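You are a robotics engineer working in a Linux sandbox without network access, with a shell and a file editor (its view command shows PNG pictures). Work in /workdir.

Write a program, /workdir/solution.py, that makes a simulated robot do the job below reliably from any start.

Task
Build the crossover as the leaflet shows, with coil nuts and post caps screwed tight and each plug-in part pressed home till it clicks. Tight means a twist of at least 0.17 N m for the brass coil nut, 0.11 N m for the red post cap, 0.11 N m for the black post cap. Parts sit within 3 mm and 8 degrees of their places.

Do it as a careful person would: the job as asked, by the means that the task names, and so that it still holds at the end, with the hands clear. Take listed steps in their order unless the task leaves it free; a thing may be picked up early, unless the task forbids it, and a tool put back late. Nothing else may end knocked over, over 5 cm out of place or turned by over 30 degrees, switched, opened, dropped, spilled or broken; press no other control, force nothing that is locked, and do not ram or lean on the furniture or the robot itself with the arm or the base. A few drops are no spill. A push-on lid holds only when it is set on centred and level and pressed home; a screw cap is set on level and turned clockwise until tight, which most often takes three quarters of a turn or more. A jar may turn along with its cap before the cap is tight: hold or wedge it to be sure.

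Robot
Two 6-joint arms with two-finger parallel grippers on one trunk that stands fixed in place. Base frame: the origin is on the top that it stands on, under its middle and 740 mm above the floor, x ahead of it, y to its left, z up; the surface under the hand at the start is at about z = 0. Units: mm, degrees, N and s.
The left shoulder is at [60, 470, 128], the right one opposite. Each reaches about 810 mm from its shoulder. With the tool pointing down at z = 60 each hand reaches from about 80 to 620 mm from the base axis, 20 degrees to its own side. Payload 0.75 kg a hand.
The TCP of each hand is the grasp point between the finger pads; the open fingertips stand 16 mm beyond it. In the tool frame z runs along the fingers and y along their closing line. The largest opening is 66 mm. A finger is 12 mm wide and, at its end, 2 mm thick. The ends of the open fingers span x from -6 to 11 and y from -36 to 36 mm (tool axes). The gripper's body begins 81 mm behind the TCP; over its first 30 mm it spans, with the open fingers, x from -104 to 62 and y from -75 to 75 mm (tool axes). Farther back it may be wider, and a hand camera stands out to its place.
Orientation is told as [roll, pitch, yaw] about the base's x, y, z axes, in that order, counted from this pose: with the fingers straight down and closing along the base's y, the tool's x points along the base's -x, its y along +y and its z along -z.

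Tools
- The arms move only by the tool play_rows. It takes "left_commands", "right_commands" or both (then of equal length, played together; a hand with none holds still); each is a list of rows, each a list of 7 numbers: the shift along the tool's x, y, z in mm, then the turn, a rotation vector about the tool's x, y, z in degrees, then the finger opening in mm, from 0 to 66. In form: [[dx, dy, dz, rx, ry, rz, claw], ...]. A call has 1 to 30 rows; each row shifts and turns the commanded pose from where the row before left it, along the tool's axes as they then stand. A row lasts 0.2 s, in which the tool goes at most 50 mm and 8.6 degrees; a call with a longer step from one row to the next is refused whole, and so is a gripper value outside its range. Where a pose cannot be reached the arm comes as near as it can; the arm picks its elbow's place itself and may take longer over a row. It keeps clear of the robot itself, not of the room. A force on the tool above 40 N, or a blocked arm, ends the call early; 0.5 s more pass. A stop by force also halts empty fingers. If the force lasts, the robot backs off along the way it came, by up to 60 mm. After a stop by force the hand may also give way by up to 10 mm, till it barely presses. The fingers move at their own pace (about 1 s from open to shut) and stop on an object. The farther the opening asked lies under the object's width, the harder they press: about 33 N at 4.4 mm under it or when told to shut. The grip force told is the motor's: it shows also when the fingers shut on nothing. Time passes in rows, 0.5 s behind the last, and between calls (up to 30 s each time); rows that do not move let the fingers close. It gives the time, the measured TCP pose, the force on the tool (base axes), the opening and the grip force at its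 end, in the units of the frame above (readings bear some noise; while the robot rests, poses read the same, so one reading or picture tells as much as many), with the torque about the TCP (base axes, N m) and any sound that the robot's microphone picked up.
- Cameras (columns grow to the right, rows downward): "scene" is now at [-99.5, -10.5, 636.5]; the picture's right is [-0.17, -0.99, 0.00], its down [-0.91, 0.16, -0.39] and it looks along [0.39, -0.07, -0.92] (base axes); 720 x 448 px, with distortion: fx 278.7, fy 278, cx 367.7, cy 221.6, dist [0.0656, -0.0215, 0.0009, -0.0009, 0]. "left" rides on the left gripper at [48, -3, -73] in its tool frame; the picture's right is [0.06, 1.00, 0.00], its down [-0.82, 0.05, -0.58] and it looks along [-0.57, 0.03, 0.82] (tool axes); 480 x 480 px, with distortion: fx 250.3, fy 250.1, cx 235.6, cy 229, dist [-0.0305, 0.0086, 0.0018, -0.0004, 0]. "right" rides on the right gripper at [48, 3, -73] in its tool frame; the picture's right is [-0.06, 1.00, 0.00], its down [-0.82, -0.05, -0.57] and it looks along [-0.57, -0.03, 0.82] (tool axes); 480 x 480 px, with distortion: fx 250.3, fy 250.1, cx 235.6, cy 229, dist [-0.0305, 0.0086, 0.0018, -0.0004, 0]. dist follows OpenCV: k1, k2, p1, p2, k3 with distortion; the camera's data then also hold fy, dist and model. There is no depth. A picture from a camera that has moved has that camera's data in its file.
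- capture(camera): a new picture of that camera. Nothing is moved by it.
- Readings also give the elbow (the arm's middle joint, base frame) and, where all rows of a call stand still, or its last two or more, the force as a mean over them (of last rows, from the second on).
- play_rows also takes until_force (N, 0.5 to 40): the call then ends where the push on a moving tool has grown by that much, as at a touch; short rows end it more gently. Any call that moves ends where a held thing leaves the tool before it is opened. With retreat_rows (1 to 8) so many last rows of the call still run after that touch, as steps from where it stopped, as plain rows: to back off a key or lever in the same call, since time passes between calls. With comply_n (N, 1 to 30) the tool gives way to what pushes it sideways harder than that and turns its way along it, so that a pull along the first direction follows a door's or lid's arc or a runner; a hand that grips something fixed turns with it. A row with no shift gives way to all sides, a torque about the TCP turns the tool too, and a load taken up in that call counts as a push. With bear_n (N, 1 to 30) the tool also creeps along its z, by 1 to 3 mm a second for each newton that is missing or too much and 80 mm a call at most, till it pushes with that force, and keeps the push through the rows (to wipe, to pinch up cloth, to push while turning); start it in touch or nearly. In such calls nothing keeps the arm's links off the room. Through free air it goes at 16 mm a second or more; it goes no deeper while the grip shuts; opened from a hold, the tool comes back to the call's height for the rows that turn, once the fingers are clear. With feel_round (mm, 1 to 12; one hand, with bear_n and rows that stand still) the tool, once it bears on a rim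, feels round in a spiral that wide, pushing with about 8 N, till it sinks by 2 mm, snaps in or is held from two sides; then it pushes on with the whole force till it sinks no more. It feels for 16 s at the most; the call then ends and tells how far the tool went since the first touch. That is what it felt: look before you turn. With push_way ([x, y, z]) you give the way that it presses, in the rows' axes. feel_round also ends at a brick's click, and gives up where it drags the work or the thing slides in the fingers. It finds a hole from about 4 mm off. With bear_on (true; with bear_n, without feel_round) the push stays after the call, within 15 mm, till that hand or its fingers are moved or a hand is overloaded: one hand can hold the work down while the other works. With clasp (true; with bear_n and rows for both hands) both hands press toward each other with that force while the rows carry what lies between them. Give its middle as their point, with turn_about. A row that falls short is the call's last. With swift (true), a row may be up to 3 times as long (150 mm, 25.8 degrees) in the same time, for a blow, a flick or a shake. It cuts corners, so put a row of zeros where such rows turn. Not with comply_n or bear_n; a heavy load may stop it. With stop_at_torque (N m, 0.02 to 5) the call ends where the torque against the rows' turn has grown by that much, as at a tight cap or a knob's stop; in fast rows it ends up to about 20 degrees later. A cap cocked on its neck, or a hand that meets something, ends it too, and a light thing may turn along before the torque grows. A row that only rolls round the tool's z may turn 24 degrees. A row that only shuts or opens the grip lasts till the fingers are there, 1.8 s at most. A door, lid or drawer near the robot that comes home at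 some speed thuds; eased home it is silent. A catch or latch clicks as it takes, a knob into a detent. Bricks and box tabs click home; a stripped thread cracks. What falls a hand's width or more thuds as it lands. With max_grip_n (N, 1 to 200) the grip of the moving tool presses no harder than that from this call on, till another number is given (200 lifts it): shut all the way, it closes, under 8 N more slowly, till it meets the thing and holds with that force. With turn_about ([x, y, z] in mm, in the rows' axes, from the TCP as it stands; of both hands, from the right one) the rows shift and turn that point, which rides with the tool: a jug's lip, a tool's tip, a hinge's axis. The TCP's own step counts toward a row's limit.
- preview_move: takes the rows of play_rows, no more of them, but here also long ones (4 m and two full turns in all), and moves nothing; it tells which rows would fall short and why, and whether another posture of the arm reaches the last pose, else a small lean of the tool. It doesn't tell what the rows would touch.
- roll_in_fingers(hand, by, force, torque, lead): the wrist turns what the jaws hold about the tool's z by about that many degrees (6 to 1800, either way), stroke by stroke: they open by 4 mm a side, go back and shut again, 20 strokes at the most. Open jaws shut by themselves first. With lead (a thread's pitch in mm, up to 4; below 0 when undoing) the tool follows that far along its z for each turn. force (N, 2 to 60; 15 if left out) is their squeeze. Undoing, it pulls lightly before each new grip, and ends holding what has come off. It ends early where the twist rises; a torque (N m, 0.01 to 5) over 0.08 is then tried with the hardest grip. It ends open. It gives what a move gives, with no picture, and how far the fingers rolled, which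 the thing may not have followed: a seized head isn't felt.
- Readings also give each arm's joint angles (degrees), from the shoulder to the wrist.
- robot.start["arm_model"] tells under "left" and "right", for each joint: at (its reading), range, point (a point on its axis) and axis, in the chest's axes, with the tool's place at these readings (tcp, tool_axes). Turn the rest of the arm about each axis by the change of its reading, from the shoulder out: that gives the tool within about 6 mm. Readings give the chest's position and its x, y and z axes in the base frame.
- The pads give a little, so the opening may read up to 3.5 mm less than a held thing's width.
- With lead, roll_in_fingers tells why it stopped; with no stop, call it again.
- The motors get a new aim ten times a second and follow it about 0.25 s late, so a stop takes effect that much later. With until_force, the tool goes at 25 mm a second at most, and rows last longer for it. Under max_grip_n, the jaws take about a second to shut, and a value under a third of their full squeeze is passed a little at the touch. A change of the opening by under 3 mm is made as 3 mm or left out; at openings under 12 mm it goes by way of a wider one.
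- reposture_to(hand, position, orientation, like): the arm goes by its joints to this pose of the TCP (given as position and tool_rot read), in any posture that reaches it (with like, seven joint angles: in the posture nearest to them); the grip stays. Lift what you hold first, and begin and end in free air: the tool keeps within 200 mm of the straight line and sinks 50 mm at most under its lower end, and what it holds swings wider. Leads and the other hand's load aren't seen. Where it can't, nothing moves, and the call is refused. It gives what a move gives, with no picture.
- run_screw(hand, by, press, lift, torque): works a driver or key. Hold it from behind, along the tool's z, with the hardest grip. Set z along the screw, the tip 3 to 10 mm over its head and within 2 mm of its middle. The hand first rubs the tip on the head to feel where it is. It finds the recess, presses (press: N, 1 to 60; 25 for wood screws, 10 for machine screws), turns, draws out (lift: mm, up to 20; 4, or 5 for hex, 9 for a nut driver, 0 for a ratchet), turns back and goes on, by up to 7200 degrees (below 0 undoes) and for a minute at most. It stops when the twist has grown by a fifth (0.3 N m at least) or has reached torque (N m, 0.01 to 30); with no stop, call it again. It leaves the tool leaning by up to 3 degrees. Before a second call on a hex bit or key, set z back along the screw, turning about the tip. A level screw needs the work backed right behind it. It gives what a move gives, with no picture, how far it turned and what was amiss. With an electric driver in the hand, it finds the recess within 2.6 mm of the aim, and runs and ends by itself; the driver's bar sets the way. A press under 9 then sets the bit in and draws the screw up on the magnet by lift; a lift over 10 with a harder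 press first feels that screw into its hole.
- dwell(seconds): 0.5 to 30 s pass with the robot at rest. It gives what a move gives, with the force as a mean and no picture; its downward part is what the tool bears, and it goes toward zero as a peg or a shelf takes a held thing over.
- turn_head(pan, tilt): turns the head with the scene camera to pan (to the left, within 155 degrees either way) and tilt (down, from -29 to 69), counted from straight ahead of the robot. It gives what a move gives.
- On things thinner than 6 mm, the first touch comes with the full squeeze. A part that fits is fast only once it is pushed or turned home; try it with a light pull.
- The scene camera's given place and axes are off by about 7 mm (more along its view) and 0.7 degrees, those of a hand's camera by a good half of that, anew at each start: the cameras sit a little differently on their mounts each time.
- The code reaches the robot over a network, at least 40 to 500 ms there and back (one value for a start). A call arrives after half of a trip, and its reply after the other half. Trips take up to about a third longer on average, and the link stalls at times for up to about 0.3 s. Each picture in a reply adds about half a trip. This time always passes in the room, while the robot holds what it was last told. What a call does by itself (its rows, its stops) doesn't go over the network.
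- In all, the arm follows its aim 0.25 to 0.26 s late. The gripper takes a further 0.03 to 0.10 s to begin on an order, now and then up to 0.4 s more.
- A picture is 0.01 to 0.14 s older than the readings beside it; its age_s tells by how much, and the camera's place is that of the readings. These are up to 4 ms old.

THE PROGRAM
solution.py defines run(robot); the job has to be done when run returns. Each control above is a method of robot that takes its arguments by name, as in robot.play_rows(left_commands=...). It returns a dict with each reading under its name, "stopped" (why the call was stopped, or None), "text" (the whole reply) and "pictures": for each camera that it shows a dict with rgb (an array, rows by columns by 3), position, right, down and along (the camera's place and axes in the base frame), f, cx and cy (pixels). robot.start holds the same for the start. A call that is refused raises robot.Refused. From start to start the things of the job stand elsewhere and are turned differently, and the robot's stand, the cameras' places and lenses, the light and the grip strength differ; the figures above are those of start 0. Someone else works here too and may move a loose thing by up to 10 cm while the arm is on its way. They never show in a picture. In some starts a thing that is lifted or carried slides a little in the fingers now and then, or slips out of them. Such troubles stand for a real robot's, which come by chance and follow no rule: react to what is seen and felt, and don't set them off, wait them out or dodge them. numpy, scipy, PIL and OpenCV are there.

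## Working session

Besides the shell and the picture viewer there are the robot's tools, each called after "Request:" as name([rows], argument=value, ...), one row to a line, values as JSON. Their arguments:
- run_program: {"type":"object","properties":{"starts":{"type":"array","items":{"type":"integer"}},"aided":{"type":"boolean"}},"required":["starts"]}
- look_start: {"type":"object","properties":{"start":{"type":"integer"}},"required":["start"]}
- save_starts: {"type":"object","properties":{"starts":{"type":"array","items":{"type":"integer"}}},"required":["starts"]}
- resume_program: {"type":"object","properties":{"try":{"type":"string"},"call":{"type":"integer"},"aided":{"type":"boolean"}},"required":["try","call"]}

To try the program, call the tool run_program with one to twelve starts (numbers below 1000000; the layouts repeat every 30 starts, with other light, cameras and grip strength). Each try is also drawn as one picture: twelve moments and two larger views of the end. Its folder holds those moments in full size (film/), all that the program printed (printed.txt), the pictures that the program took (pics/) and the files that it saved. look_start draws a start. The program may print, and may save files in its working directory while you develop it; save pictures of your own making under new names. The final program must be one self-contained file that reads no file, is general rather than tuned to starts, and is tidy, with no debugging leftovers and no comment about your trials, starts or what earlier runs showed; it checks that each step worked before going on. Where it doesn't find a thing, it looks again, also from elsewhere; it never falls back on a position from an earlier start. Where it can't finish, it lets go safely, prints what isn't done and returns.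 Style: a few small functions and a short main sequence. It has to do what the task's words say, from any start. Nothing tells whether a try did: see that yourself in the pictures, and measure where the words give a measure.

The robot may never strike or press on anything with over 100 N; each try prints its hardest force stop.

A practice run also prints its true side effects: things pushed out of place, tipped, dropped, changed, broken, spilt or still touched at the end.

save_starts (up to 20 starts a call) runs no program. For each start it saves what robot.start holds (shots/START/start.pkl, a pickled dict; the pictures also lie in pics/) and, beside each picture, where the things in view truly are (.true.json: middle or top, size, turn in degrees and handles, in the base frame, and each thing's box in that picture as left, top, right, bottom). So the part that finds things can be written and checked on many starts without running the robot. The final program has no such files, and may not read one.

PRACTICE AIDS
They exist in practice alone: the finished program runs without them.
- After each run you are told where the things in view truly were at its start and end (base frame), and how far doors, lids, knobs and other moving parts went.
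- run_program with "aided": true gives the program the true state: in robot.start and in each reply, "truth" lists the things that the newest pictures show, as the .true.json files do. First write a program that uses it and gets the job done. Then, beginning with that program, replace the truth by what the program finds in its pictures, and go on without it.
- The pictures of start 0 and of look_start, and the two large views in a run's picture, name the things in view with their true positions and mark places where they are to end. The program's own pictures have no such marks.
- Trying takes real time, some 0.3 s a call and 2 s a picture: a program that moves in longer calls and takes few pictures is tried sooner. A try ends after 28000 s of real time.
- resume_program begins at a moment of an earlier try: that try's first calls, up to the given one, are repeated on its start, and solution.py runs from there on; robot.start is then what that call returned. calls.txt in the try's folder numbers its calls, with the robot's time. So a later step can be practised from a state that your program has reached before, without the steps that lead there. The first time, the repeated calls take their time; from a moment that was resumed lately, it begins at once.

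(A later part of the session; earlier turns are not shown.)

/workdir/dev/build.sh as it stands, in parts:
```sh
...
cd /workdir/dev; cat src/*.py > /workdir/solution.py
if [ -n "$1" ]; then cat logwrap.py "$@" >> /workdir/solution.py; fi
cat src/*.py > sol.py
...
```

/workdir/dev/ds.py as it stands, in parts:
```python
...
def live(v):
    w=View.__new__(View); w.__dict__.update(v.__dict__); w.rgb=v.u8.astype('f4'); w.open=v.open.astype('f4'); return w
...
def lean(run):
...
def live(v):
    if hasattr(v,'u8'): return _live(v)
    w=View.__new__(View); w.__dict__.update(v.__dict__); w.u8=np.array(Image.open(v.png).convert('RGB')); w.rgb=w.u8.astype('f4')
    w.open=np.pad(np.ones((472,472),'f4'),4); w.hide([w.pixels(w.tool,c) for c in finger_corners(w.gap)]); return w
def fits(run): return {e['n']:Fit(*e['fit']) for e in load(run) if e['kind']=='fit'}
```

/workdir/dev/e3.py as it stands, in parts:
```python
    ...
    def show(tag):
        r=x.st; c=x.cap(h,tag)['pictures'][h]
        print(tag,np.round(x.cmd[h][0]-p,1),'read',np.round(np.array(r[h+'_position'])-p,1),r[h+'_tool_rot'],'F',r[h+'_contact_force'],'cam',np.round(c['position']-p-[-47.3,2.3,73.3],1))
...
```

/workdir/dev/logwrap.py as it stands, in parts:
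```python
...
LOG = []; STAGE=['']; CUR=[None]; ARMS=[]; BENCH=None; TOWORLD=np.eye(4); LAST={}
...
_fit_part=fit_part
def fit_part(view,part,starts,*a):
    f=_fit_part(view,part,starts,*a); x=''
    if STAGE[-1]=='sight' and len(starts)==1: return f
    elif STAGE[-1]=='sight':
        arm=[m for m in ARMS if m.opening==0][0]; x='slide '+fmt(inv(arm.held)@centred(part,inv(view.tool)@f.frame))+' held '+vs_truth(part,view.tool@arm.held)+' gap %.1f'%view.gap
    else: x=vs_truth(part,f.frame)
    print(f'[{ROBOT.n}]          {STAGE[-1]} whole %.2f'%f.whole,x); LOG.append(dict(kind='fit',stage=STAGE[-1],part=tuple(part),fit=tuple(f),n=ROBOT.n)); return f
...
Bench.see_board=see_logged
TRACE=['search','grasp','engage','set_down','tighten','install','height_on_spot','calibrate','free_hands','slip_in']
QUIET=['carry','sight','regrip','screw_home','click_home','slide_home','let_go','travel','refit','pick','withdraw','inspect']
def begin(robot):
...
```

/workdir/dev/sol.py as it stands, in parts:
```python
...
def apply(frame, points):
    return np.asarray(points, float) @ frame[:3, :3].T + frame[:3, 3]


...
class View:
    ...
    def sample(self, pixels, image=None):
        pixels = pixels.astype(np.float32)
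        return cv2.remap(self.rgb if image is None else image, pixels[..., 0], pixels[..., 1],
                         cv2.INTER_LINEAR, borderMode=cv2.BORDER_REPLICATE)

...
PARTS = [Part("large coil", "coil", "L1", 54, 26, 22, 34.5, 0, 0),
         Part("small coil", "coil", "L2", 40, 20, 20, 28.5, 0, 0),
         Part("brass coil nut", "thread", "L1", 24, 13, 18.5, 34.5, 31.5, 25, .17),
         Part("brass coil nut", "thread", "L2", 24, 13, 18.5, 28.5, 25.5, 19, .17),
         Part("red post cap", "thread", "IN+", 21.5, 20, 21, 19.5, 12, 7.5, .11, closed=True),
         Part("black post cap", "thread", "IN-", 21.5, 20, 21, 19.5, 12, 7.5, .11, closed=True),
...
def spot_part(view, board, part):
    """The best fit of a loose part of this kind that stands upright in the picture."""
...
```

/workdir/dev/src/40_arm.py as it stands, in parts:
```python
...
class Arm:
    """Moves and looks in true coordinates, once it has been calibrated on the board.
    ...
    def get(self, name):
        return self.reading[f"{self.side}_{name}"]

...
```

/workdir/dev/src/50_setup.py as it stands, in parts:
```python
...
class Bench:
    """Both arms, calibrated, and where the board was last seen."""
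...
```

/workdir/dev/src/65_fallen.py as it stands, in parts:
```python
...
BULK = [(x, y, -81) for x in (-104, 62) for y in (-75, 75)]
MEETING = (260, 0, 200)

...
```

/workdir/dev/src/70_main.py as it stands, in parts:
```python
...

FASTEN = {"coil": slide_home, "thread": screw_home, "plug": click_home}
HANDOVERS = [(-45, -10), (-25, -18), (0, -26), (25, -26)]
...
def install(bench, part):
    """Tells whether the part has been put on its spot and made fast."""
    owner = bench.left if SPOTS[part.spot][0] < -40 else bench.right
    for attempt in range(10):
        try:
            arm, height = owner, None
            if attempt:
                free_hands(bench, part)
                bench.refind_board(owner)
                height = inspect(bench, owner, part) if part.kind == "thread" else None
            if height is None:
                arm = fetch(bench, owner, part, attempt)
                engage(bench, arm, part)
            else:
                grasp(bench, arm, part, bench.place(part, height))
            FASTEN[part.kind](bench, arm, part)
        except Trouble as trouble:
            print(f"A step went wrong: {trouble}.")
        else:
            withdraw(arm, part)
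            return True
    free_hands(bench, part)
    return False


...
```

```bash
cd /workdir/dev; python3 - <<'E'
def sub(path, old, new):
    s=open(path).read(); assert s.count(old)>=1,(path,old,s.count(old)); open(path,'w').write(s.replace(old,new))
sub('src/65_fallen.py','MEETING = (260, 0, 200)','MEETING = (340, 0, 190)')
sub('src/65_fallen.py','holds_','choices')
sub('logwrap.py','''    f=_fit_part(view,part,starts,*a); x=\'\'
''','''    f=_fit_part(view,part,starts,*a); x=\'\'; view=view[0]
    if STAGE[-1]=='fit_fallen': return f
''')
sub('logwrap.py',"TRACE=['search',","""def true_place(part,near):
    T=[t for e in LOG[::-1] if e['kind']=='view' for t in e['truth'] or [] if t['name']==part.name][:1 if 'nut' not in part.name else 6]
    return min(((apply(TOWORLD,t['centre']),t) for t in T),key=lambda x:norm(x[0]-near)) if T else (np.zeros(3),{})
_examine=examine
def examine(bench,part,place):
    r=_examine(bench,part,place); c,t=true_place(part,place); print('        candidate',place,'off truth',place-c,'tilt',t.get('tilt'),
        *(['centre err',apply(r[1],(0,0,(part.height-(12 if part.kind=='plug' else 0))/2))-c,'tilt %.0f'%np.degrees(np.arccos(r[1][2,2]))] if r[1] is not None else [])); return r
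TRACE=['hunt','fit_fallen','pick_fallen','hand_over','search',""")
sub('logwrap.py',"QUIET=['carry',","QUIET=['examine','close_in','carry',")
E
cat > xrec.py <<'E'
import random
DROP=[None]; ARMED=[0]
_play=Arm.play
def play_drop(self,rows,**o):
    if DROP[0] is not None and self.opening==0:
        k=int(DROP[0]*max(1,len(rows)-3)); w=min(66.,self.get('finger_gap')+14); rows=[r[:6]+[w] if i>=k else r for i,r in enumerate(rows)]; self.opening=w; DROP[0]=None
        print('   dropping at row',k,'of',len(rows))
    return _play(self,rows,**o)
Arm.play=play_drop
_carry=carry
def carry(arm,part,frame):
    if ARMED[0]: ARMED[0]-=1; DROP[0]=random.uniform(.1,1)
    return _carry(arm,part,frame)
def _run(robot):
    left,right=Arm(robot,'left'),Arm(robot,'right'); bench=Bench(left,right); random.seed(int(abs(left.get('position')[0]*10)))
    for i in sorted(random.sample([4,5],1)+random.sample(range(6,12),1)):
        ARMED[0]=1
        try: install(bench,PARTS[i])
        except Trouble as t: print('TROUBLE',t)
E
sed -i 's/for attempt in range(10):/for attempt in range(ATTEMPTS):/; s/^FASTEN = /ATTEMPTS = 10\nFASTEN = /' src/70_main.py
echo 'ATTEMPTS=3' > xshort.py
./build.sh xrec.py xshort.py; python3 lint.py
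cat > n4.py <<'E'
from ds import *
import time
n=0
for run in ['031_start70','031_start89']:
    F=fits(run)
    for v in lean(run):
        if v.tag=='search':
            t=time.time(); f=spot_part(live(v),v.board,v.part); o=F[v.n]
            print(v.part.name.ljust(24),'%.2f %.2f'%(f.whole,o.whole),(f.frame-o.frame)[:3,3] if f.frame is not None and o.frame is not None else None,'%.1f'%(time.time()-t))
E
python3 n4.py
```

```text
unused {'run'}
long [583, 1157] 1158 lines
large coil               0.81 0.81 [0.   0.   0.01] 0.1
small coil               0.83 0.83 [0. 0. 0.] 0.1
brass coil nut           0.80 0.80 [ 0. -0.  0.] 0.1
brass coil nut           0.76 0.76 [ 0. -0. -0.] 0.1
red post cap             0.78 0.78 [ 0. -0.  0.] 0.1
black post cap           0.75 0.75 [ 0.   -0.01  0.  ] 0.1
black post cap           0.63 0.63 [ 0. -0. -0.] 0.1
black post cap           0.82 0.82 [ 0. -0.  0.] 0.1
blue plug-in capacitor   0.83 0.83 [0. 0. 0.] 0.1
red capacitor            0.78 0.78 [0. 0. 0.] 0.1
yellow capacitor         0.80 0.80 [0. 0. 0.] 0.1
white resistor           0.85 0.85 [0. 0. 0.] 0.6
green resistor           0.85 0.85 [0. 0. 0.] 0.3
orange fuse              0.80 0.80 [0. 0. 0.] 0.3
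large coil               0.84 0.84 [-0. -0. -0.] 0.1
small coil               0.84 0.84 [ 0. -0. -0.] 0.1
small coil               0.84 0.84 [-0.  0.  0.] 0.1
brass coil nut           0.85 0.85 [-0. -0.  0.] 0.1
brass coil nut           0.82 0.83 [ 0.  0. -0.] 0.1
red post cap             0.74 0.74 [ 0. -0. -0.] 0.1
black post cap           0.77 0.77 [ 0.  0. -0.] 0.1
blue plug-in capacitor   0.82 0.82 [0. 0. 0.] 0.1
red capacitor            0.78 0.78 [0. 0. 0.] 0.1
yellow capacitor         0.75 0.75 [0. 0. 0.] 0.2
white resistor           0.85 0.85 [0. 0. 0.] 0.6
green resistor           0.85 0.85 [0. 0. 0.] 0.3
orange fuse              0.78 0.78 [0. 0. 0.] 0.4
```

Request:
run_program(starts=[100,101,103,104,106,107], aided=true)

```text
start 100: the program ran to its end; ended at 1661 s after 614 calls; force stops 0; side effects: none; picture: runs/032_start100/film.png
truly, at the start (base frame, mm): large coil middle [367.0, 339.0, 18.0], turned -90.0 degrees; small coil middle [367.0, 251.0, 15.0], turned -90.0 degrees; brass coil nut middle [295.0, 337.0, 12.0], turned -90.0 degrees; brass coil nut middle [295.0, 257.0, 12.0], turned -90.0 degrees; blue plug-in capacitor middle [339.0, -288.0, 37.0], turned -93.0 degrees; red capacitor middle [215.0, -281.0, 32.0], turned -93.0 degrees; yellow capacitor middle [277.0, -285.0, 27.0], turned -93.0 degrees; white resistor middle [343.0, -208.0, 25.0], turned -93.0 degrees; green resistor middle [219.0, -201.0, 24.0], turned -93.0 degrees; orange fuse middle [281.0, -205.0, 27.0], turned -93.0 degrees; red post cap middle [235.0, 257.0, 15.0], turned -90.0 degrees; black post cap middle [235.0, 337.0, 15.0], turned -90.0 degrees; crossover leaflet middle [551.0, 108.0, 133.0], turned -91.0 degrees; blue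 parts tray middle [307.0, 297.0, 7.0], turned -90.0 degrees; crossover board middle [290.0, 25.0, 29.0], turned -90.0 degrees; grey parts tray middle [279.0, -245.0, 10.0], turned -93.0 degrees
truly, at the end (base frame, mm): large coil middle [367.0, 339.0, 18.0], turned -90.0 degrees; small coil middle [367.0, 251.0, 15.0], turned -90.0 degrees; brass coil nut middle [288.0, 338.0, 12.0], turned -79.0 degrees; brass coil nut middle [295.0, 257.0, 12.0], turned -90.0 degrees; blue plug-in capacitor middle [339.0, -288.0, 37.0], turned -93.0 degrees; red capacitor middle [215.0, -281.0, 32.0], turned -93.0 degrees; yellow capacitor middle [277.0, -285.0, 27.0], turned -93.0 degrees; white resistor middle [343.0, -208.0, 25.0], turned -93.0 degrees; green resistor middle [266.0, -4.0, 30.0], turned 70.0 degrees; orange fuse middle [281.0, -205.0, 27.0], turned -93.0 degrees; red post cap middle [239.0, 132.0, 40.0], turned 71.0 degrees; black post cap middle [235.0, 337.0, 15.0], turned -90.0 degrees; crossover board middle [290.0, 27.0, 29.0], turned -90.0 degrees; grey parts tray middle [279.0, -245.0, 10.0], turned -93.0 degrees; blue parts tray middle [307.0, 297.0, 7.0], turned -90.0 degrees; crossover leaflet middle [604.0, 68.0, 133.0], turned -90.0 degrees

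start 101: the program ran to its end; ended at 880 s after 398 calls; force stops 2, the hardest at 54 N; side effects: xo leaflet is still touched; picture: runs/032_start101/film.png
truly, at the start (base frame, mm): large coil middle [355.0, 312.0, 18.0], turned -95.0 degrees; small coil middle [347.0, 224.0, 15.0], turned -95.0 degrees; brass coil nut middle [283.0, 316.0, 12.0], turned -95.0 degrees; brass coil nut middle [276.0, 237.0, 12.0], turned -95.0 degrees; blue plug-in capacitor middle [356.0, -285.0, 37.0], turned -94.0 degrees; red capacitor middle [232.0, -276.0, 32.0], turned -94.0 degrees; yellow capacitor middle [294.0, -281.0, 27.0], turned -94.0 degrees; white resistor middle [362.0, -205.0, 25.0], turned -94.0 degrees; green resistor middle [238.0, -196.0, 24.0], turned -94.0 degrees; orange fuse middle [300.0, -201.0, 27.0], turned -94.0 degrees; red post cap middle [216.0, 242.0, 15.0], turned -95.0 degrees; black post cap middle [223.0, 322.0, 15.0], turned -95.0 degrees; crossover board middle [290.0, 25.0, 29.0], turned -90.0 degrees; grey parts tray middle [297.0, -241.0, 10.0], turned -94.0 degrees; blue parts tray middle [291.0, 275.0, 7.0], turned -95.0 degrees; crossover leaflet middle [556.0, 70.0, 133.0], turned -87.0 degrees
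truly, at the end (base frame, mm): large coil middle [355.0, 312.0, 18.0], turned -95.0 degrees; small coil middle [347.0, 224.0, 15.0], turned -95.0 degrees; brass coil nut middle [283.0, 316.0, 12.0], turned -95.0 degrees; brass coil nut middle [276.0, 237.0, 12.0], turned -95.0 degrees; blue plug-in capacitor middle [356.0, -285.0, 37.0], turned -94.0 degrees; red capacitor middle [232.0, -276.0, 32.0], turned -94.0 degrees; yellow capacitor middle [294.0, -281.0, 27.0], turned -94.0 degrees; white resistor middle [362.0, -205.0, 25.0], turned -94.0 degrees; green resistor middle [238.0, -196.0, 24.0], turned -94.0 degrees; orange fuse middle [280.0, -154.0, 18.0], turned -4.0 degrees; red post cap middle [216.0, 242.0, 15.0], turned -95.0 degrees; black post cap middle [238.0, 74.0, 40.0], turned -55.0 degrees; crossover leaflet middle [604.0, 54.0, 133.0], turned -90.0 degrees; grey parts tray middle [297.0, -241.0, 10.0], turned -94.0 degrees; crossover board middle [290.0, 26.0, 29.0], turned -90.0 degrees; blue parts tray middle [291.0, 275.0, 7.0], turned -95.0 degrees

start 103: the program ran to its end; ended at 505 s after 278 calls; force stops 0; side effects: none; picture: runs/032_start103/film.png
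truly, at the start (base frame, mm): large coil middle [348.0, 327.0, 18.0], turned -92.0 degrees; small coil middle [345.0, 239.0, 15.0], turned -92.0 degrees; brass coil nut middle [276.0, 328.0, 12.0], turned -92.0 degrees; brass coil nut middle [273.0, 248.0, 12.0], turned -92.0 degrees; blue plug-in capacitor middle [332.0, -307.0, 37.0], turned -96.0 degrees; red capacitor middle [209.0, -293.0, 32.0], turned -96.0 degrees; yellow capacitor middle [270.0, -300.0, 27.0], turned -96.0 degrees; white resistor middle [341.0, -227.0, 25.0], turned -96.0 degrees; green resistor middle [217.0, -213.0, 24.0], turned -96.0 degrees; orange fuse middle [279.0, -220.0, 27.0], turned -96.0 degrees; red post cap middle [213.0, 250.0, 15.0], turned -92.0 degrees; black post cap middle [216.0, 329.0, 15.0], turned -92.0 degrees; grey parts tray middle [275.0, -260.0, 10.0], turned -96.0 degrees; crossover board middle [290.0, 25.0, 29.0], turned -90.0 degrees; blue parts tray middle [287.0, 287.0, 7.0], turned -92.0 degrees; crossover leaflet middle [547.0, 55.0, 133.0], turned -92.0 degrees
truly, at the end (base frame, mm): large coil middle [348.0, 327.0, 18.0], turned -92.0 degrees; small coil middle [345.0, 239.0, 15.0], turned -92.0 degrees; brass coil nut middle [276.0, 328.0, 12.0], turned -92.0 degrees; brass coil nut middle [273.0, 248.0, 12.0], turned -92.0 degrees; blue plug-in capacitor middle [332.0, -306.0, 37.0], turned -96.0 degrees; red capacitor middle [341.0, -5.0, 35.0], turned -90.0 degrees; yellow capacitor middle [271.0, -299.0, 27.0], turned -96.0 degrees; white resistor middle [341.0, -226.0, 25.0], turned -96.0 degrees; green resistor middle [218.0, -213.0, 24.0], turned -96.0 degrees; orange fuse middle [280.0, -220.0, 27.0], turned -96.0 degrees; red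 post cap middle [213.0, 250.0, 15.0], turned -92.0 degrees; black post cap middle [238.0, 75.0, 40.0], turned -17.0 degrees; crossover board middle [289.0, 26.0, 29.0], turned -90.0 degrees; blue parts tray middle [287.0, 287.0, 7.0], turned -92.0 degrees; crossover leaflet middle [547.0, 55.0, 133.0], turned -92.0 degrees; grey parts tray middle [275.0, -259.0, 10.0], turned -96.0 degrees

start 104: the program ran to its end; ended at 463 s after 251 calls; force stops 0; side effects: none; picture: runs/032_start104/film.png
truly, at the start (base frame, mm): large coil middle [398.0, 290.0, 18.0], turned -84.0 degrees; small coil middle [408.0, 202.0, 15.0], turned -84.0 degrees; brass coil nut middle [327.0, 280.0, 12.0], turned -84.0 degrees; brass coil nut middle [335.0, 201.0, 12.0], turned -84.0 degrees; blue plug-in capacitor middle [403.0, -347.0, 37.0], turned -94.0 degrees; red capacitor middle [279.0, -339.0, 32.0], turned -94.0 degrees; yellow capacitor middle [341.0, -343.0, 27.0], turned -94.0 degrees; white resistor middle [408.0, -267.0, 25.0], turned -94.0 degrees; green resistor middle [284.0, -259.0, 24.0], turned -94.0 degrees; orange fuse middle [346.0, -263.0, 27.0], turned -94.0 degrees; red post cap middle [276.0, 194.0, 15.0], turned -84.0 degrees; black post cap middle [267.0, 274.0, 15.0], turned -84.0 degrees; blue parts tray middle [343.0, 242.0, 7.0], turned -84.0 degrees; grey parts tray middle [344.0, -303.0, 10.0], turned -94.0 degrees; crossover board middle [340.0, -25.0, 29.0], turned -90.0 degrees; crossover leaflet middle [602.0, -56.0, 133.0], turned -89.0 degrees
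truly, at the end (base frame, mm): large coil middle [398.0, 290.0, 18.0], turned -84.0 degrees; small coil middle [408.0, 202.0, 15.0], turned -84.0 degrees; brass coil nut middle [327.0, 280.0, 12.0], turned -84.0 degrees; brass coil nut middle [335.0, 201.0, 12.0], turned -84.0 degrees; blue plug-in capacitor middle [392.0, -2.0, 40.0], turned -90.0 degrees; red capacitor middle [279.0, -339.0, 32.0], turned -94.0 degrees; yellow capacitor middle [341.0, -343.0, 27.0], turned -94.0 degrees; white resistor middle [408.0, -266.0, 25.0], turned -94.0 degrees; green resistor middle [284.0, -259.0, 24.0], turned -94.0 degrees; orange fuse middle [346.0, -263.0, 27.0], turned -94.0 degrees; black post cap middle [267.0, 274.0, 15.0], turned -84.0 degrees; crossover board middle [340.0, -25.0, 29.0], turned -90.0 degrees; grey parts tray middle [344.0, -303.0, 10.0], turned -94.0 degrees; crossover leaflet middle [602.0, -56.0, 133.0], turned -89.0 degrees; blue parts tray middle [343.0, 242.0, 7.0], turned -84.0 degrees

start 106: the program ran to its end; ended at 1545 s after 600 calls; force stops 0; side effects: none; picture: runs/032_start106/film.png
truly, at the start (base frame, mm): large coil middle [400.0, 327.0, 18.0], turned -90.0 degrees; small coil middle [400.0, 239.0, 15.0], turned -90.0 degrees; brass coil nut middle [328.0, 325.0, 12.0], turned -90.0 degrees; brass coil nut middle [328.0, 245.0, 12.0], turned -90.0 degrees; blue plug-in capacitor middle [387.0, -287.0, 37.0], turned -93.0 degrees; red capacitor middle [263.0, -281.0, 32.0], turned -93.0 degrees; yellow capacitor middle [325.0, -284.0, 27.0], turned -93.0 degrees; white resistor middle [390.0, -207.0, 25.0], turned -93.0 degrees; green resistor middle [266.0, -201.0, 24.0], turned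 -93.0 degrees; orange fuse middle [328.0, -204.0, 27.0], turned -93.0 degrees; red post cap middle [268.0, 245.0, 15.0], turned -90.0 degrees; black post cap middle [268.0, 325.0, 15.0], turned -90.0 degrees; grey parts tray middle [327.0, -244.0, 10.0], turned -93.0 degrees; crossover board middle [340.0, 25.0, 29.0], turned -90.0 degrees; blue parts tray middle [340.0, 285.0, 7.0], turned -90.0 degrees; crossover leaflet middle [601.0, 71.0, 133.0], turned -86.0 degrees
truly, at the end (base frame, mm): large coil middle [401.0, 328.0, 18.0], turned -90.0 degrees; small coil middle [400.0, 239.0, 15.0], turned -90.0 degrees; brass coil nut middle [328.0, 325.0, 12.0], turned -90.0 degrees; brass coil nut middle [328.0, 245.0, 12.0], turned -90.0 degrees; blue plug-in capacitor middle [387.0, -287.0, 37.0], turned -92.0 degrees; red capacitor middle [263.0, -282.0, 32.0], turned -92.0 degrees; yellow capacitor middle [325.0, -285.0, 27.0], turned -92.0 degrees; white resistor middle [390.0, -207.0, 25.0], turned -92.0 degrees; green resistor middle [303.0, -54.0, 31.0], turned -90.0 degrees; orange fuse middle [328.0, -205.0, 27.0], turned -92.0 degrees; red post cap middle [288.0, 130.0, 40.0], turned -166.0 degrees; black post cap middle [268.0, 325.0, 15.0], turned -90.0 degrees; grey parts tray middle [327.0, -245.0, 10.0], turned -92.0 degrees; blue parts tray middle [340.0, 285.0, 7.0], turned -90.0 degrees; crossover board middle [340.0, 25.0, 29.0], turned -90.0 degrees; red grille cloth middle [436.0, 507.0, 21.0], its own corners [[453.0, 596.0, 1.0], [517.0, 500.0, 1.0], [337.0, 453.0, 1.0], [367.0, 501.0, 37.0]], 23% lying open

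start 107: the program ran to its end; ended at 465 s after 249 calls; force stops 0; side effects: none; picture: runs/032_start107/film.png
truly, at the start (base frame, mm): large coil middle [352.0, 328.0, 18.0], turned -91.0 degrees; small coil middle [351.0, 240.0, 15.0], turned -91.0 degrees; brass coil nut middle [280.0, 327.0, 12.0], turned -91.0 degrees; brass coil nut middle [279.0, 247.0, 12.0], turned -91.0 degrees; blue plug-in capacitor middle [333.0, -287.0, 37.0], turned -93.0 degrees; red capacitor middle [209.0, -281.0, 32.0], turned -93.0 degrees; yellow capacitor middle [271.0, -284.0, 27.0], turned -93.0 degrees; white resistor middle [337.0, -207.0, 25.0], turned -93.0 degrees; green resistor middle [213.0, -201.0, 24.0], turned -93.0 degrees; orange fuse middle [275.0, -204.0, 27.0], turned -93.0 degrees; red post cap middle [219.0, 248.0, 15.0], turned -91.0 degrees; black post cap middle [220.0, 328.0, 15.0], turned -91.0 degrees; blue parts tray middle [292.0, 287.0, 7.0], turned -91.0 degrees; grey parts tray middle [273.0, -244.0, 10.0], turned -93.0 degrees; crossover board middle [290.0, 25.0, 29.0], turned -90.0 degrees; crossover leaflet middle [558.0, -3.0, 133.0], turned -90.0 degrees
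truly, at the end (base frame, mm): large coil middle [352.0, 328.0, 18.0], turned -91.0 degrees; small coil middle [351.0, 240.0, 15.0], turned -91.0 degrees; brass coil nut middle [280.0, 327.0, 12.0], turned -91.0 degrees; brass coil nut middle [279.0, 247.0, 12.0], turned -91.0 degrees; blue plug-in capacitor middle [342.0, 48.0, 40.0], turned 90.0 degrees; red capacitor middle [209.0, -281.0, 32.0], turned -93.0 degrees; yellow capacitor middle [271.0, -284.0, 27.0], turned -93.0 degrees; white resistor middle [337.0, -207.0, 25.0], turned -93.0 degrees; green resistor middle [213.0, -201.0, 24.0], turned -93.0 degrees; orange fuse middle [275.0, -204.0, 27.0], turned -93.0 degrees; red post cap middle [238.0, 131.0, 40.0], turned -90.0 degrees; black post cap middle [220.0, 328.0, 15.0], turned -91.0 degrees; crossover board middle [290.0, 25.0, 29.0], turned -90.0 degrees; grey parts tray middle [273.0, -244.0, 10.0], turned -93.0 degrees; crossover leaflet middle [558.0, -3.0, 133.0], turned -90.0 degrees; blue parts tray middle [292.0, 287.0, 7.0], turned -91.0 degrees
```

```bash
cd /workdir; cat > dev/show.sh <<'E'
#!/bin/bash
# show.sh RUN_startS : recovery-related lines
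grep -E "went wrong|Stopped|Not done|!!|Traceback|Error|TROUBLE|built|dropping|candidate|hunt|fallen|hand_over|MARK|\*\*|refit|close_in|install|sight whole|slip_in|grasp" /workdir/runs/$1/printed.txt | cut -c1-${2:-190}
E
chmod +x dev/show.sh; for s in 103 104 107; do echo == $s; dev/show.sh 032_start$s | grep -v "refit whole 0.[78]. err .* tilt 0"; done
```

```text
== 103
MARK IN-thread 29 t=49
[37]          refit whole 0.63 err [-0.9  0.4  0.2] tilt 0
[39]          refit whole 0.59 err [-0.5  0.8  0.3] tilt 0
[42]          refit whole 0.55 err [-0.8  0.7  0.5] tilt 0
[43]      grasp l black post cap/IN- -> None [   0.8    0.    20.8   -0.  -179.8   -0. ]
   dropping at row 13 of 17
A step went wrong: the black post cap is not in the fingers.
      !! MOVED black post cap [216.0, 329.0, 15.0] -> [229.0, 100.0, 32.0] yaw -92.0 -174.0 tilt 90 []
[102]       fit_fallen black post cap/IN- -> fit 0.72 0.72 [ 232.5   92.5   33.9   10.8 -130.1 -120.9]
        candidate [230.42 103.44  20.  ] off truth [ -0.96   1.05 -12.  ] tilt 90 centre err [-0.    0.03  1.17] tilt 94
[102]     hunt black post cap/IN- -> l [ 232.5   92.5   33.9   10.8 -130.1 -120.9]
[109]     pick_fallen l black post cap/IN- -> None
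      !! MOVED black post cap [229.0, 100.0, 32.0] -> [342.0, -6.0, 187.0] yaw -174.0 70.0 tilt 43 ['hand_over', 'close_in', 'refit']
[113]          refit whole 0.59 err [1.1 4.5 4.7] tilt 43
[116]          refit whole 0.52 err [-0.4 -0.9  6.1] tilt 42
[120]          refit whole 0.49 err [-2.  -6.8  6.5] tilt 43
[126]     hand_over l black post cap/IN- -> r
[128]          sight whole 0.43 slide [ 1.3  0.  -3.5  0.  -4.5  0. ] held err [-7.5 -0.7 12.7] tilt 10 gap 19.8
[140]          refit whole 0.51 err [ 1.7 -0.   0.5] tilt 0
[144]          refit whole 0.50 err [1.5 0.8 0.3] tilt 0
[146]          refit whole 0.51 err [-0.3  0.7  0.4] tilt 0
[147]      grasp l black post cap/IN- -> None [  2.5   0.   20.9   0.  180.    0. ]
[150]          sight whole 0.56 slide [ 0.3  0.  -1.4  0.   3.3  0. ] held err [-0.9 -0.5 -0.1] tilt 0 gap 20.8
[152]          sight whole 0.54 slide [ 0.5  0.  -1.6  0.   3.2  0. ] held err [-0.8  0.5 -0.2] tilt 0 gap 20.8
[154]      slip_in l -> True
[175]      ** screw_home ['stopped in row 20 (left hand): the torque grew by the amount asked; the commanded pose is now the measured one']
[183]    install black post cap/IN- -> True
MARK C2plug 183 t=326
[194]      grasp r red capacitor/C2 -> None [  0.1   0.   20.9   0.  179.9   0. ]
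   dropping at row 4 of 19
A step went wrong: the red capacitor is not in the fingers.
[251]       fit_fallen red capacitor/C2 -> fit 0.41 0.41 [223.2 247.   -6.6  -4.8   9.  164.6]
        candidate [215.48 252.54  20.  ] off truth [  5.11 543.15 -12.  ] tilt 0
[258]       fit_fallen red capacitor/C2 -> fit 0.84 0.84 [ 211.3 -290.2   20.     0.5   -0.5  -95.9]
        candidate [ 209.48 -293.46   44.  ] off truth [-0.89 -2.85 12.  ] tilt 0 centre err [0.73 0.41 0.95] tilt 1
[258]     hunt red capacitor/C2 -> r [ 211.3 -290.2   20.     0.5   -0.5  -95.9]
[265]      grasp r red capacitor/C2 -> None [  -0.3    0.    20.3   -0.  -179.9   -0. ]
[268]          sight whole 0.56 slide [ 0.1  0.   0.5  0.  -1.5  0. ] held err [-0.7  0.9 -0.2] yaw -1 tilt 2 gap 15.0
[270]          sight whole 0.54 slide [ 0.2  0.   0.2  0.  -0.9  0. ] held err [-0.6 -0.2 -0.3] yaw -0 tilt 1 gap 15.0
[273]      slip_in r -> True
[275]      ** click_home ['heard: snap']
[278]    install red capacitor/C2 -> True
== 104
MARK IN+thread 29 t=50
[33]          refit whole 0.60 err [-0.9  0.   0.1] tilt 0
[35]          refit whole 0.66 err [-1.6 -0.1  0.4] tilt 0
[38]          refit whole 0.58 err [-1.4 -0.1  0.5] tilt 0
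[39]      grasp l red post cap/IN+ -> None [  0.1   0.   20.6   0.  180.    0. ]
   dropping at row 1 of 12
A step went wrong: the red post cap is not in the fingers.
[98]       fit_fallen red post cap/IN+ -> fit 0.79 0.79 [ 269.6  196.9    5.2    6.7   -5.2 -178.3]
        candidate [267.74 199.04  20.  ] off truth [-1.14  1.6   5.  ] tilt 0 centre err [-0.02  0.    0.18] tilt 5
[98]     hunt red post cap/IN+ -> l [ 269.6  196.9    5.2    6.7   -5.2 -178.3]
[100]          refit whole 0.66 err [ 0.2 -0.8  0.3] tilt 0
[102]          refit whole 0.69 err [-0.2 -0.8  0.4] tilt 0
[105]          refit whole 0.61 err [-0.6 -0.9  0.4] tilt 0
[106]      grasp l red post cap/IN+ -> None [   1.3    0.    21.1   -0.  -179.8   -0. ]
[109]          sight whole 0.57 slide [ 0.4  0.  -1.6  0.   6.9  0. ] held err [-1.7 -0.5  0.4] tilt 5 gap 20.6
[111]          sight whole 0.55 slide [ 0.1  0.  -1.1  0.   7.   0. ] held err [-0.7 -0.6  0.8] tilt 4 gap 20.6
[115]      slip_in l -> True
[137]      ** screw_home ['stopped in row 21 (left hand): the torque grew by the amount asked; the commanded pose is now the measured one']
[144]    install red post cap/IN+ -> True
MARK C1plug 144 t=251
[156]      grasp r blue plug-in capacitor/C1 -> None [   1.1    0.    23.    -0.  -176.9    0. ]
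   dropping at row 3 of 20
A step went wrong: the blue plug-in capacitor is not in the fingers.
      !! MOVED blue plug-in capacitor [403.0, -347.0, 37.0] -> [401.0, -316.0, 35.0] yaw -94.0 88.0 tilt 100 []
[212]       fit_fallen blue plug-in capacitor/C1 -> fit 0.78 0.78 [ 394.3 -331.5   37.6  -77.7  -76.   -66.1]
        candidate [ 395.88 -302.86   32.  ] off truth [ 1.  10.7 -3. ] tilt 100 centre err [-0.02 -0.68 -0.35] tilt 100
[212]     hunt blue plug-in capacitor/C1 -> r [ 394.3 -331.5   37.6  -77.7  -76.   -66.1]
[222]     pick_fallen r blue plug-in capacitor/C1 -> None
      !! MOVED blue plug-in capacitor [401.0, -316.0, 35.0] -> [349.0, 23.0, 185.0] yaw 88.0 -91.0 tilt 46 ['hand_over', 'close_in', 'refit']
[225]          refit whole 0.80 err [ -0.6 -12.1   5.5] yaw -4 tilt 46
[228]          refit whole 0.81 err [ -0.5 -11.6   5.5] yaw -5 tilt 46
[234]          refit whole 0.76 err [ -1.6 -13.1   5.2] yaw -5 tilt 46
[239]     hand_over r blue plug-in capacitor/C1 -> l
[241]          sight whole 0.58 slide [ 0.3  0.  -0.2 -0.  -0.3  1. ] held err [ 0.6 -1.3  0.3] yaw -0 tilt 4 gap 19.4
[243]          sight whole 0.54 slide [ 0.1 -0.   0.3  0.   0.2  0. ] held err [-0.7 -0.4 -1. ] yaw 1 tilt 0 gap 19.4
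[247]      slip_in l -> True
[248]      ** click_home ['heard: snap']
[251]    install blue plug-in capacitor/C1 -> True
== 107
MARK IN+thread 29 t=52
[33]          refit whole 0.63 err [-0.2  0.2  0.1] tilt 0
[35]          refit whole 0.65 err [-1.1  0.2  0.3] tilt 0
[38]          refit whole 0.61 err [-0.3 -0.   0.2] tilt 0
[39]      grasp l red post cap/IN+ -> None [  -0.8    0.    21.1   -0.  -179.9   -0. ]
   dropping at row 1 of 12
A step went wrong: the red post cap is not in the fingers.
[98]       fit_fallen red post cap/IN+ -> fit 0.80 0.80 [202.7 238.4   5.7  -6.2  -1.5  61.4]
        candidate [201.4  239.45  20.  ] off truth [-0.99  0.2   5.  ] tilt 0 centre err [-0.42 -0.08  0.62] tilt 6
[98]     hunt red post cap/IN+ -> l [202.7 238.4   5.7  -6.2  -1.5  61.4]
[100]          refit whole 0.66 err [-0.7 -1.1  0.8] tilt 0
[102]          refit whole 0.67 err [-0.6 -1.4  0.8] tilt 0
[106]          refit whole 0.61 err [-1.1 -1.6  0.9] tilt 0
[107]      grasp l red post cap/IN+ -> None [   0.8    0.    20.8   -0.  -179.9   -0. ]
[110]          sight whole 0.65 slide [ 0.1  0.  -1.6  0.   7.6  0. ] held err [-1.  -0.   0.7] tilt 4 gap 20.8
[112]          sight whole 0.63 slide [-0.6  0.  -0.6  0.   8.   0. ] held err [-1.3  1.   0.3] tilt 4 gap 20.8
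[114]      slip_in l -> True
[137]      ** screw_home ['stopped in row 20 (left hand): the torque grew by the amount asked; the commanded pose is now the measured one']
[144]    install red post cap/IN+ -> True
MARK C1plug 144 t=258
[156]      grasp r blue plug-in capacitor/C1 -> None [   2.1    0.    21.3   -0.1 -173.9    0. ]
   dropping at row 3 of 20
A step went wrong: the blue plug-in capacitor is not in the fingers.
      !! MOVED blue plug-in capacitor [333.0, -287.0, 37.0] -> [312.0, -286.0, 29.0] yaw -93.0 -89.0 tilt 90 []
[212]       fit_fallen blue plug-in capacitor/C1 -> fit 0.70 0.70 [ 312.7 -295.9   30.7   62.6  -71.9  -62.1]
        candidate [ 279.35 -296.43   32.  ] off truth [-16.03  -0.68   3.  ] tilt 90 centre err [-0.19 -0.53  1.97] tilt 89
[212]     hunt blue plug-in capacitor/C1 -> r [ 312.7 -295.9   30.7   62.6  -71.9  -62.1]
[219]     pick_fallen r blue plug-in capacitor/C1 -> None
      !! MOVED blue plug-in capacitor [312.0, -286.0, 29.0] -> [357.0, 27.0, 191.0] yaw -89.0 -180.0 tilt 47 ['hand_over', 'close_in', 'refit']
[222]          refit whole 0.79 err [ -1.2 -12.4   5.2] yaw 164 tilt 47
[227]          refit whole 0.79 err [ -0.4 -13.1   5.3] yaw 165 tilt 47
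[230]          refit whole 0.74 err [ -0.  -14.2   4.9] yaw 164 tilt 47
[235]     hand_over r blue plug-in capacitor/C1 -> l
[237]          sight whole 0.62 slide [-0.  -0.   0.8  0.   0.5  1.8] held err [-0.3  0.  -1. ] yaw -0 tilt 1 gap 19.4
[239]          sight whole 0.57 slide [ 0.1 -0.   0.2 -0.  -0.   0. ] held err [-0.9  0.4 -0.1] yaw 1 tilt 0 gap 19.4
[244]      slip_in l -> True
[246]      ** click_home ['heard: snap']
[249]    install blue plug-in capacitor/C1 -> True
```

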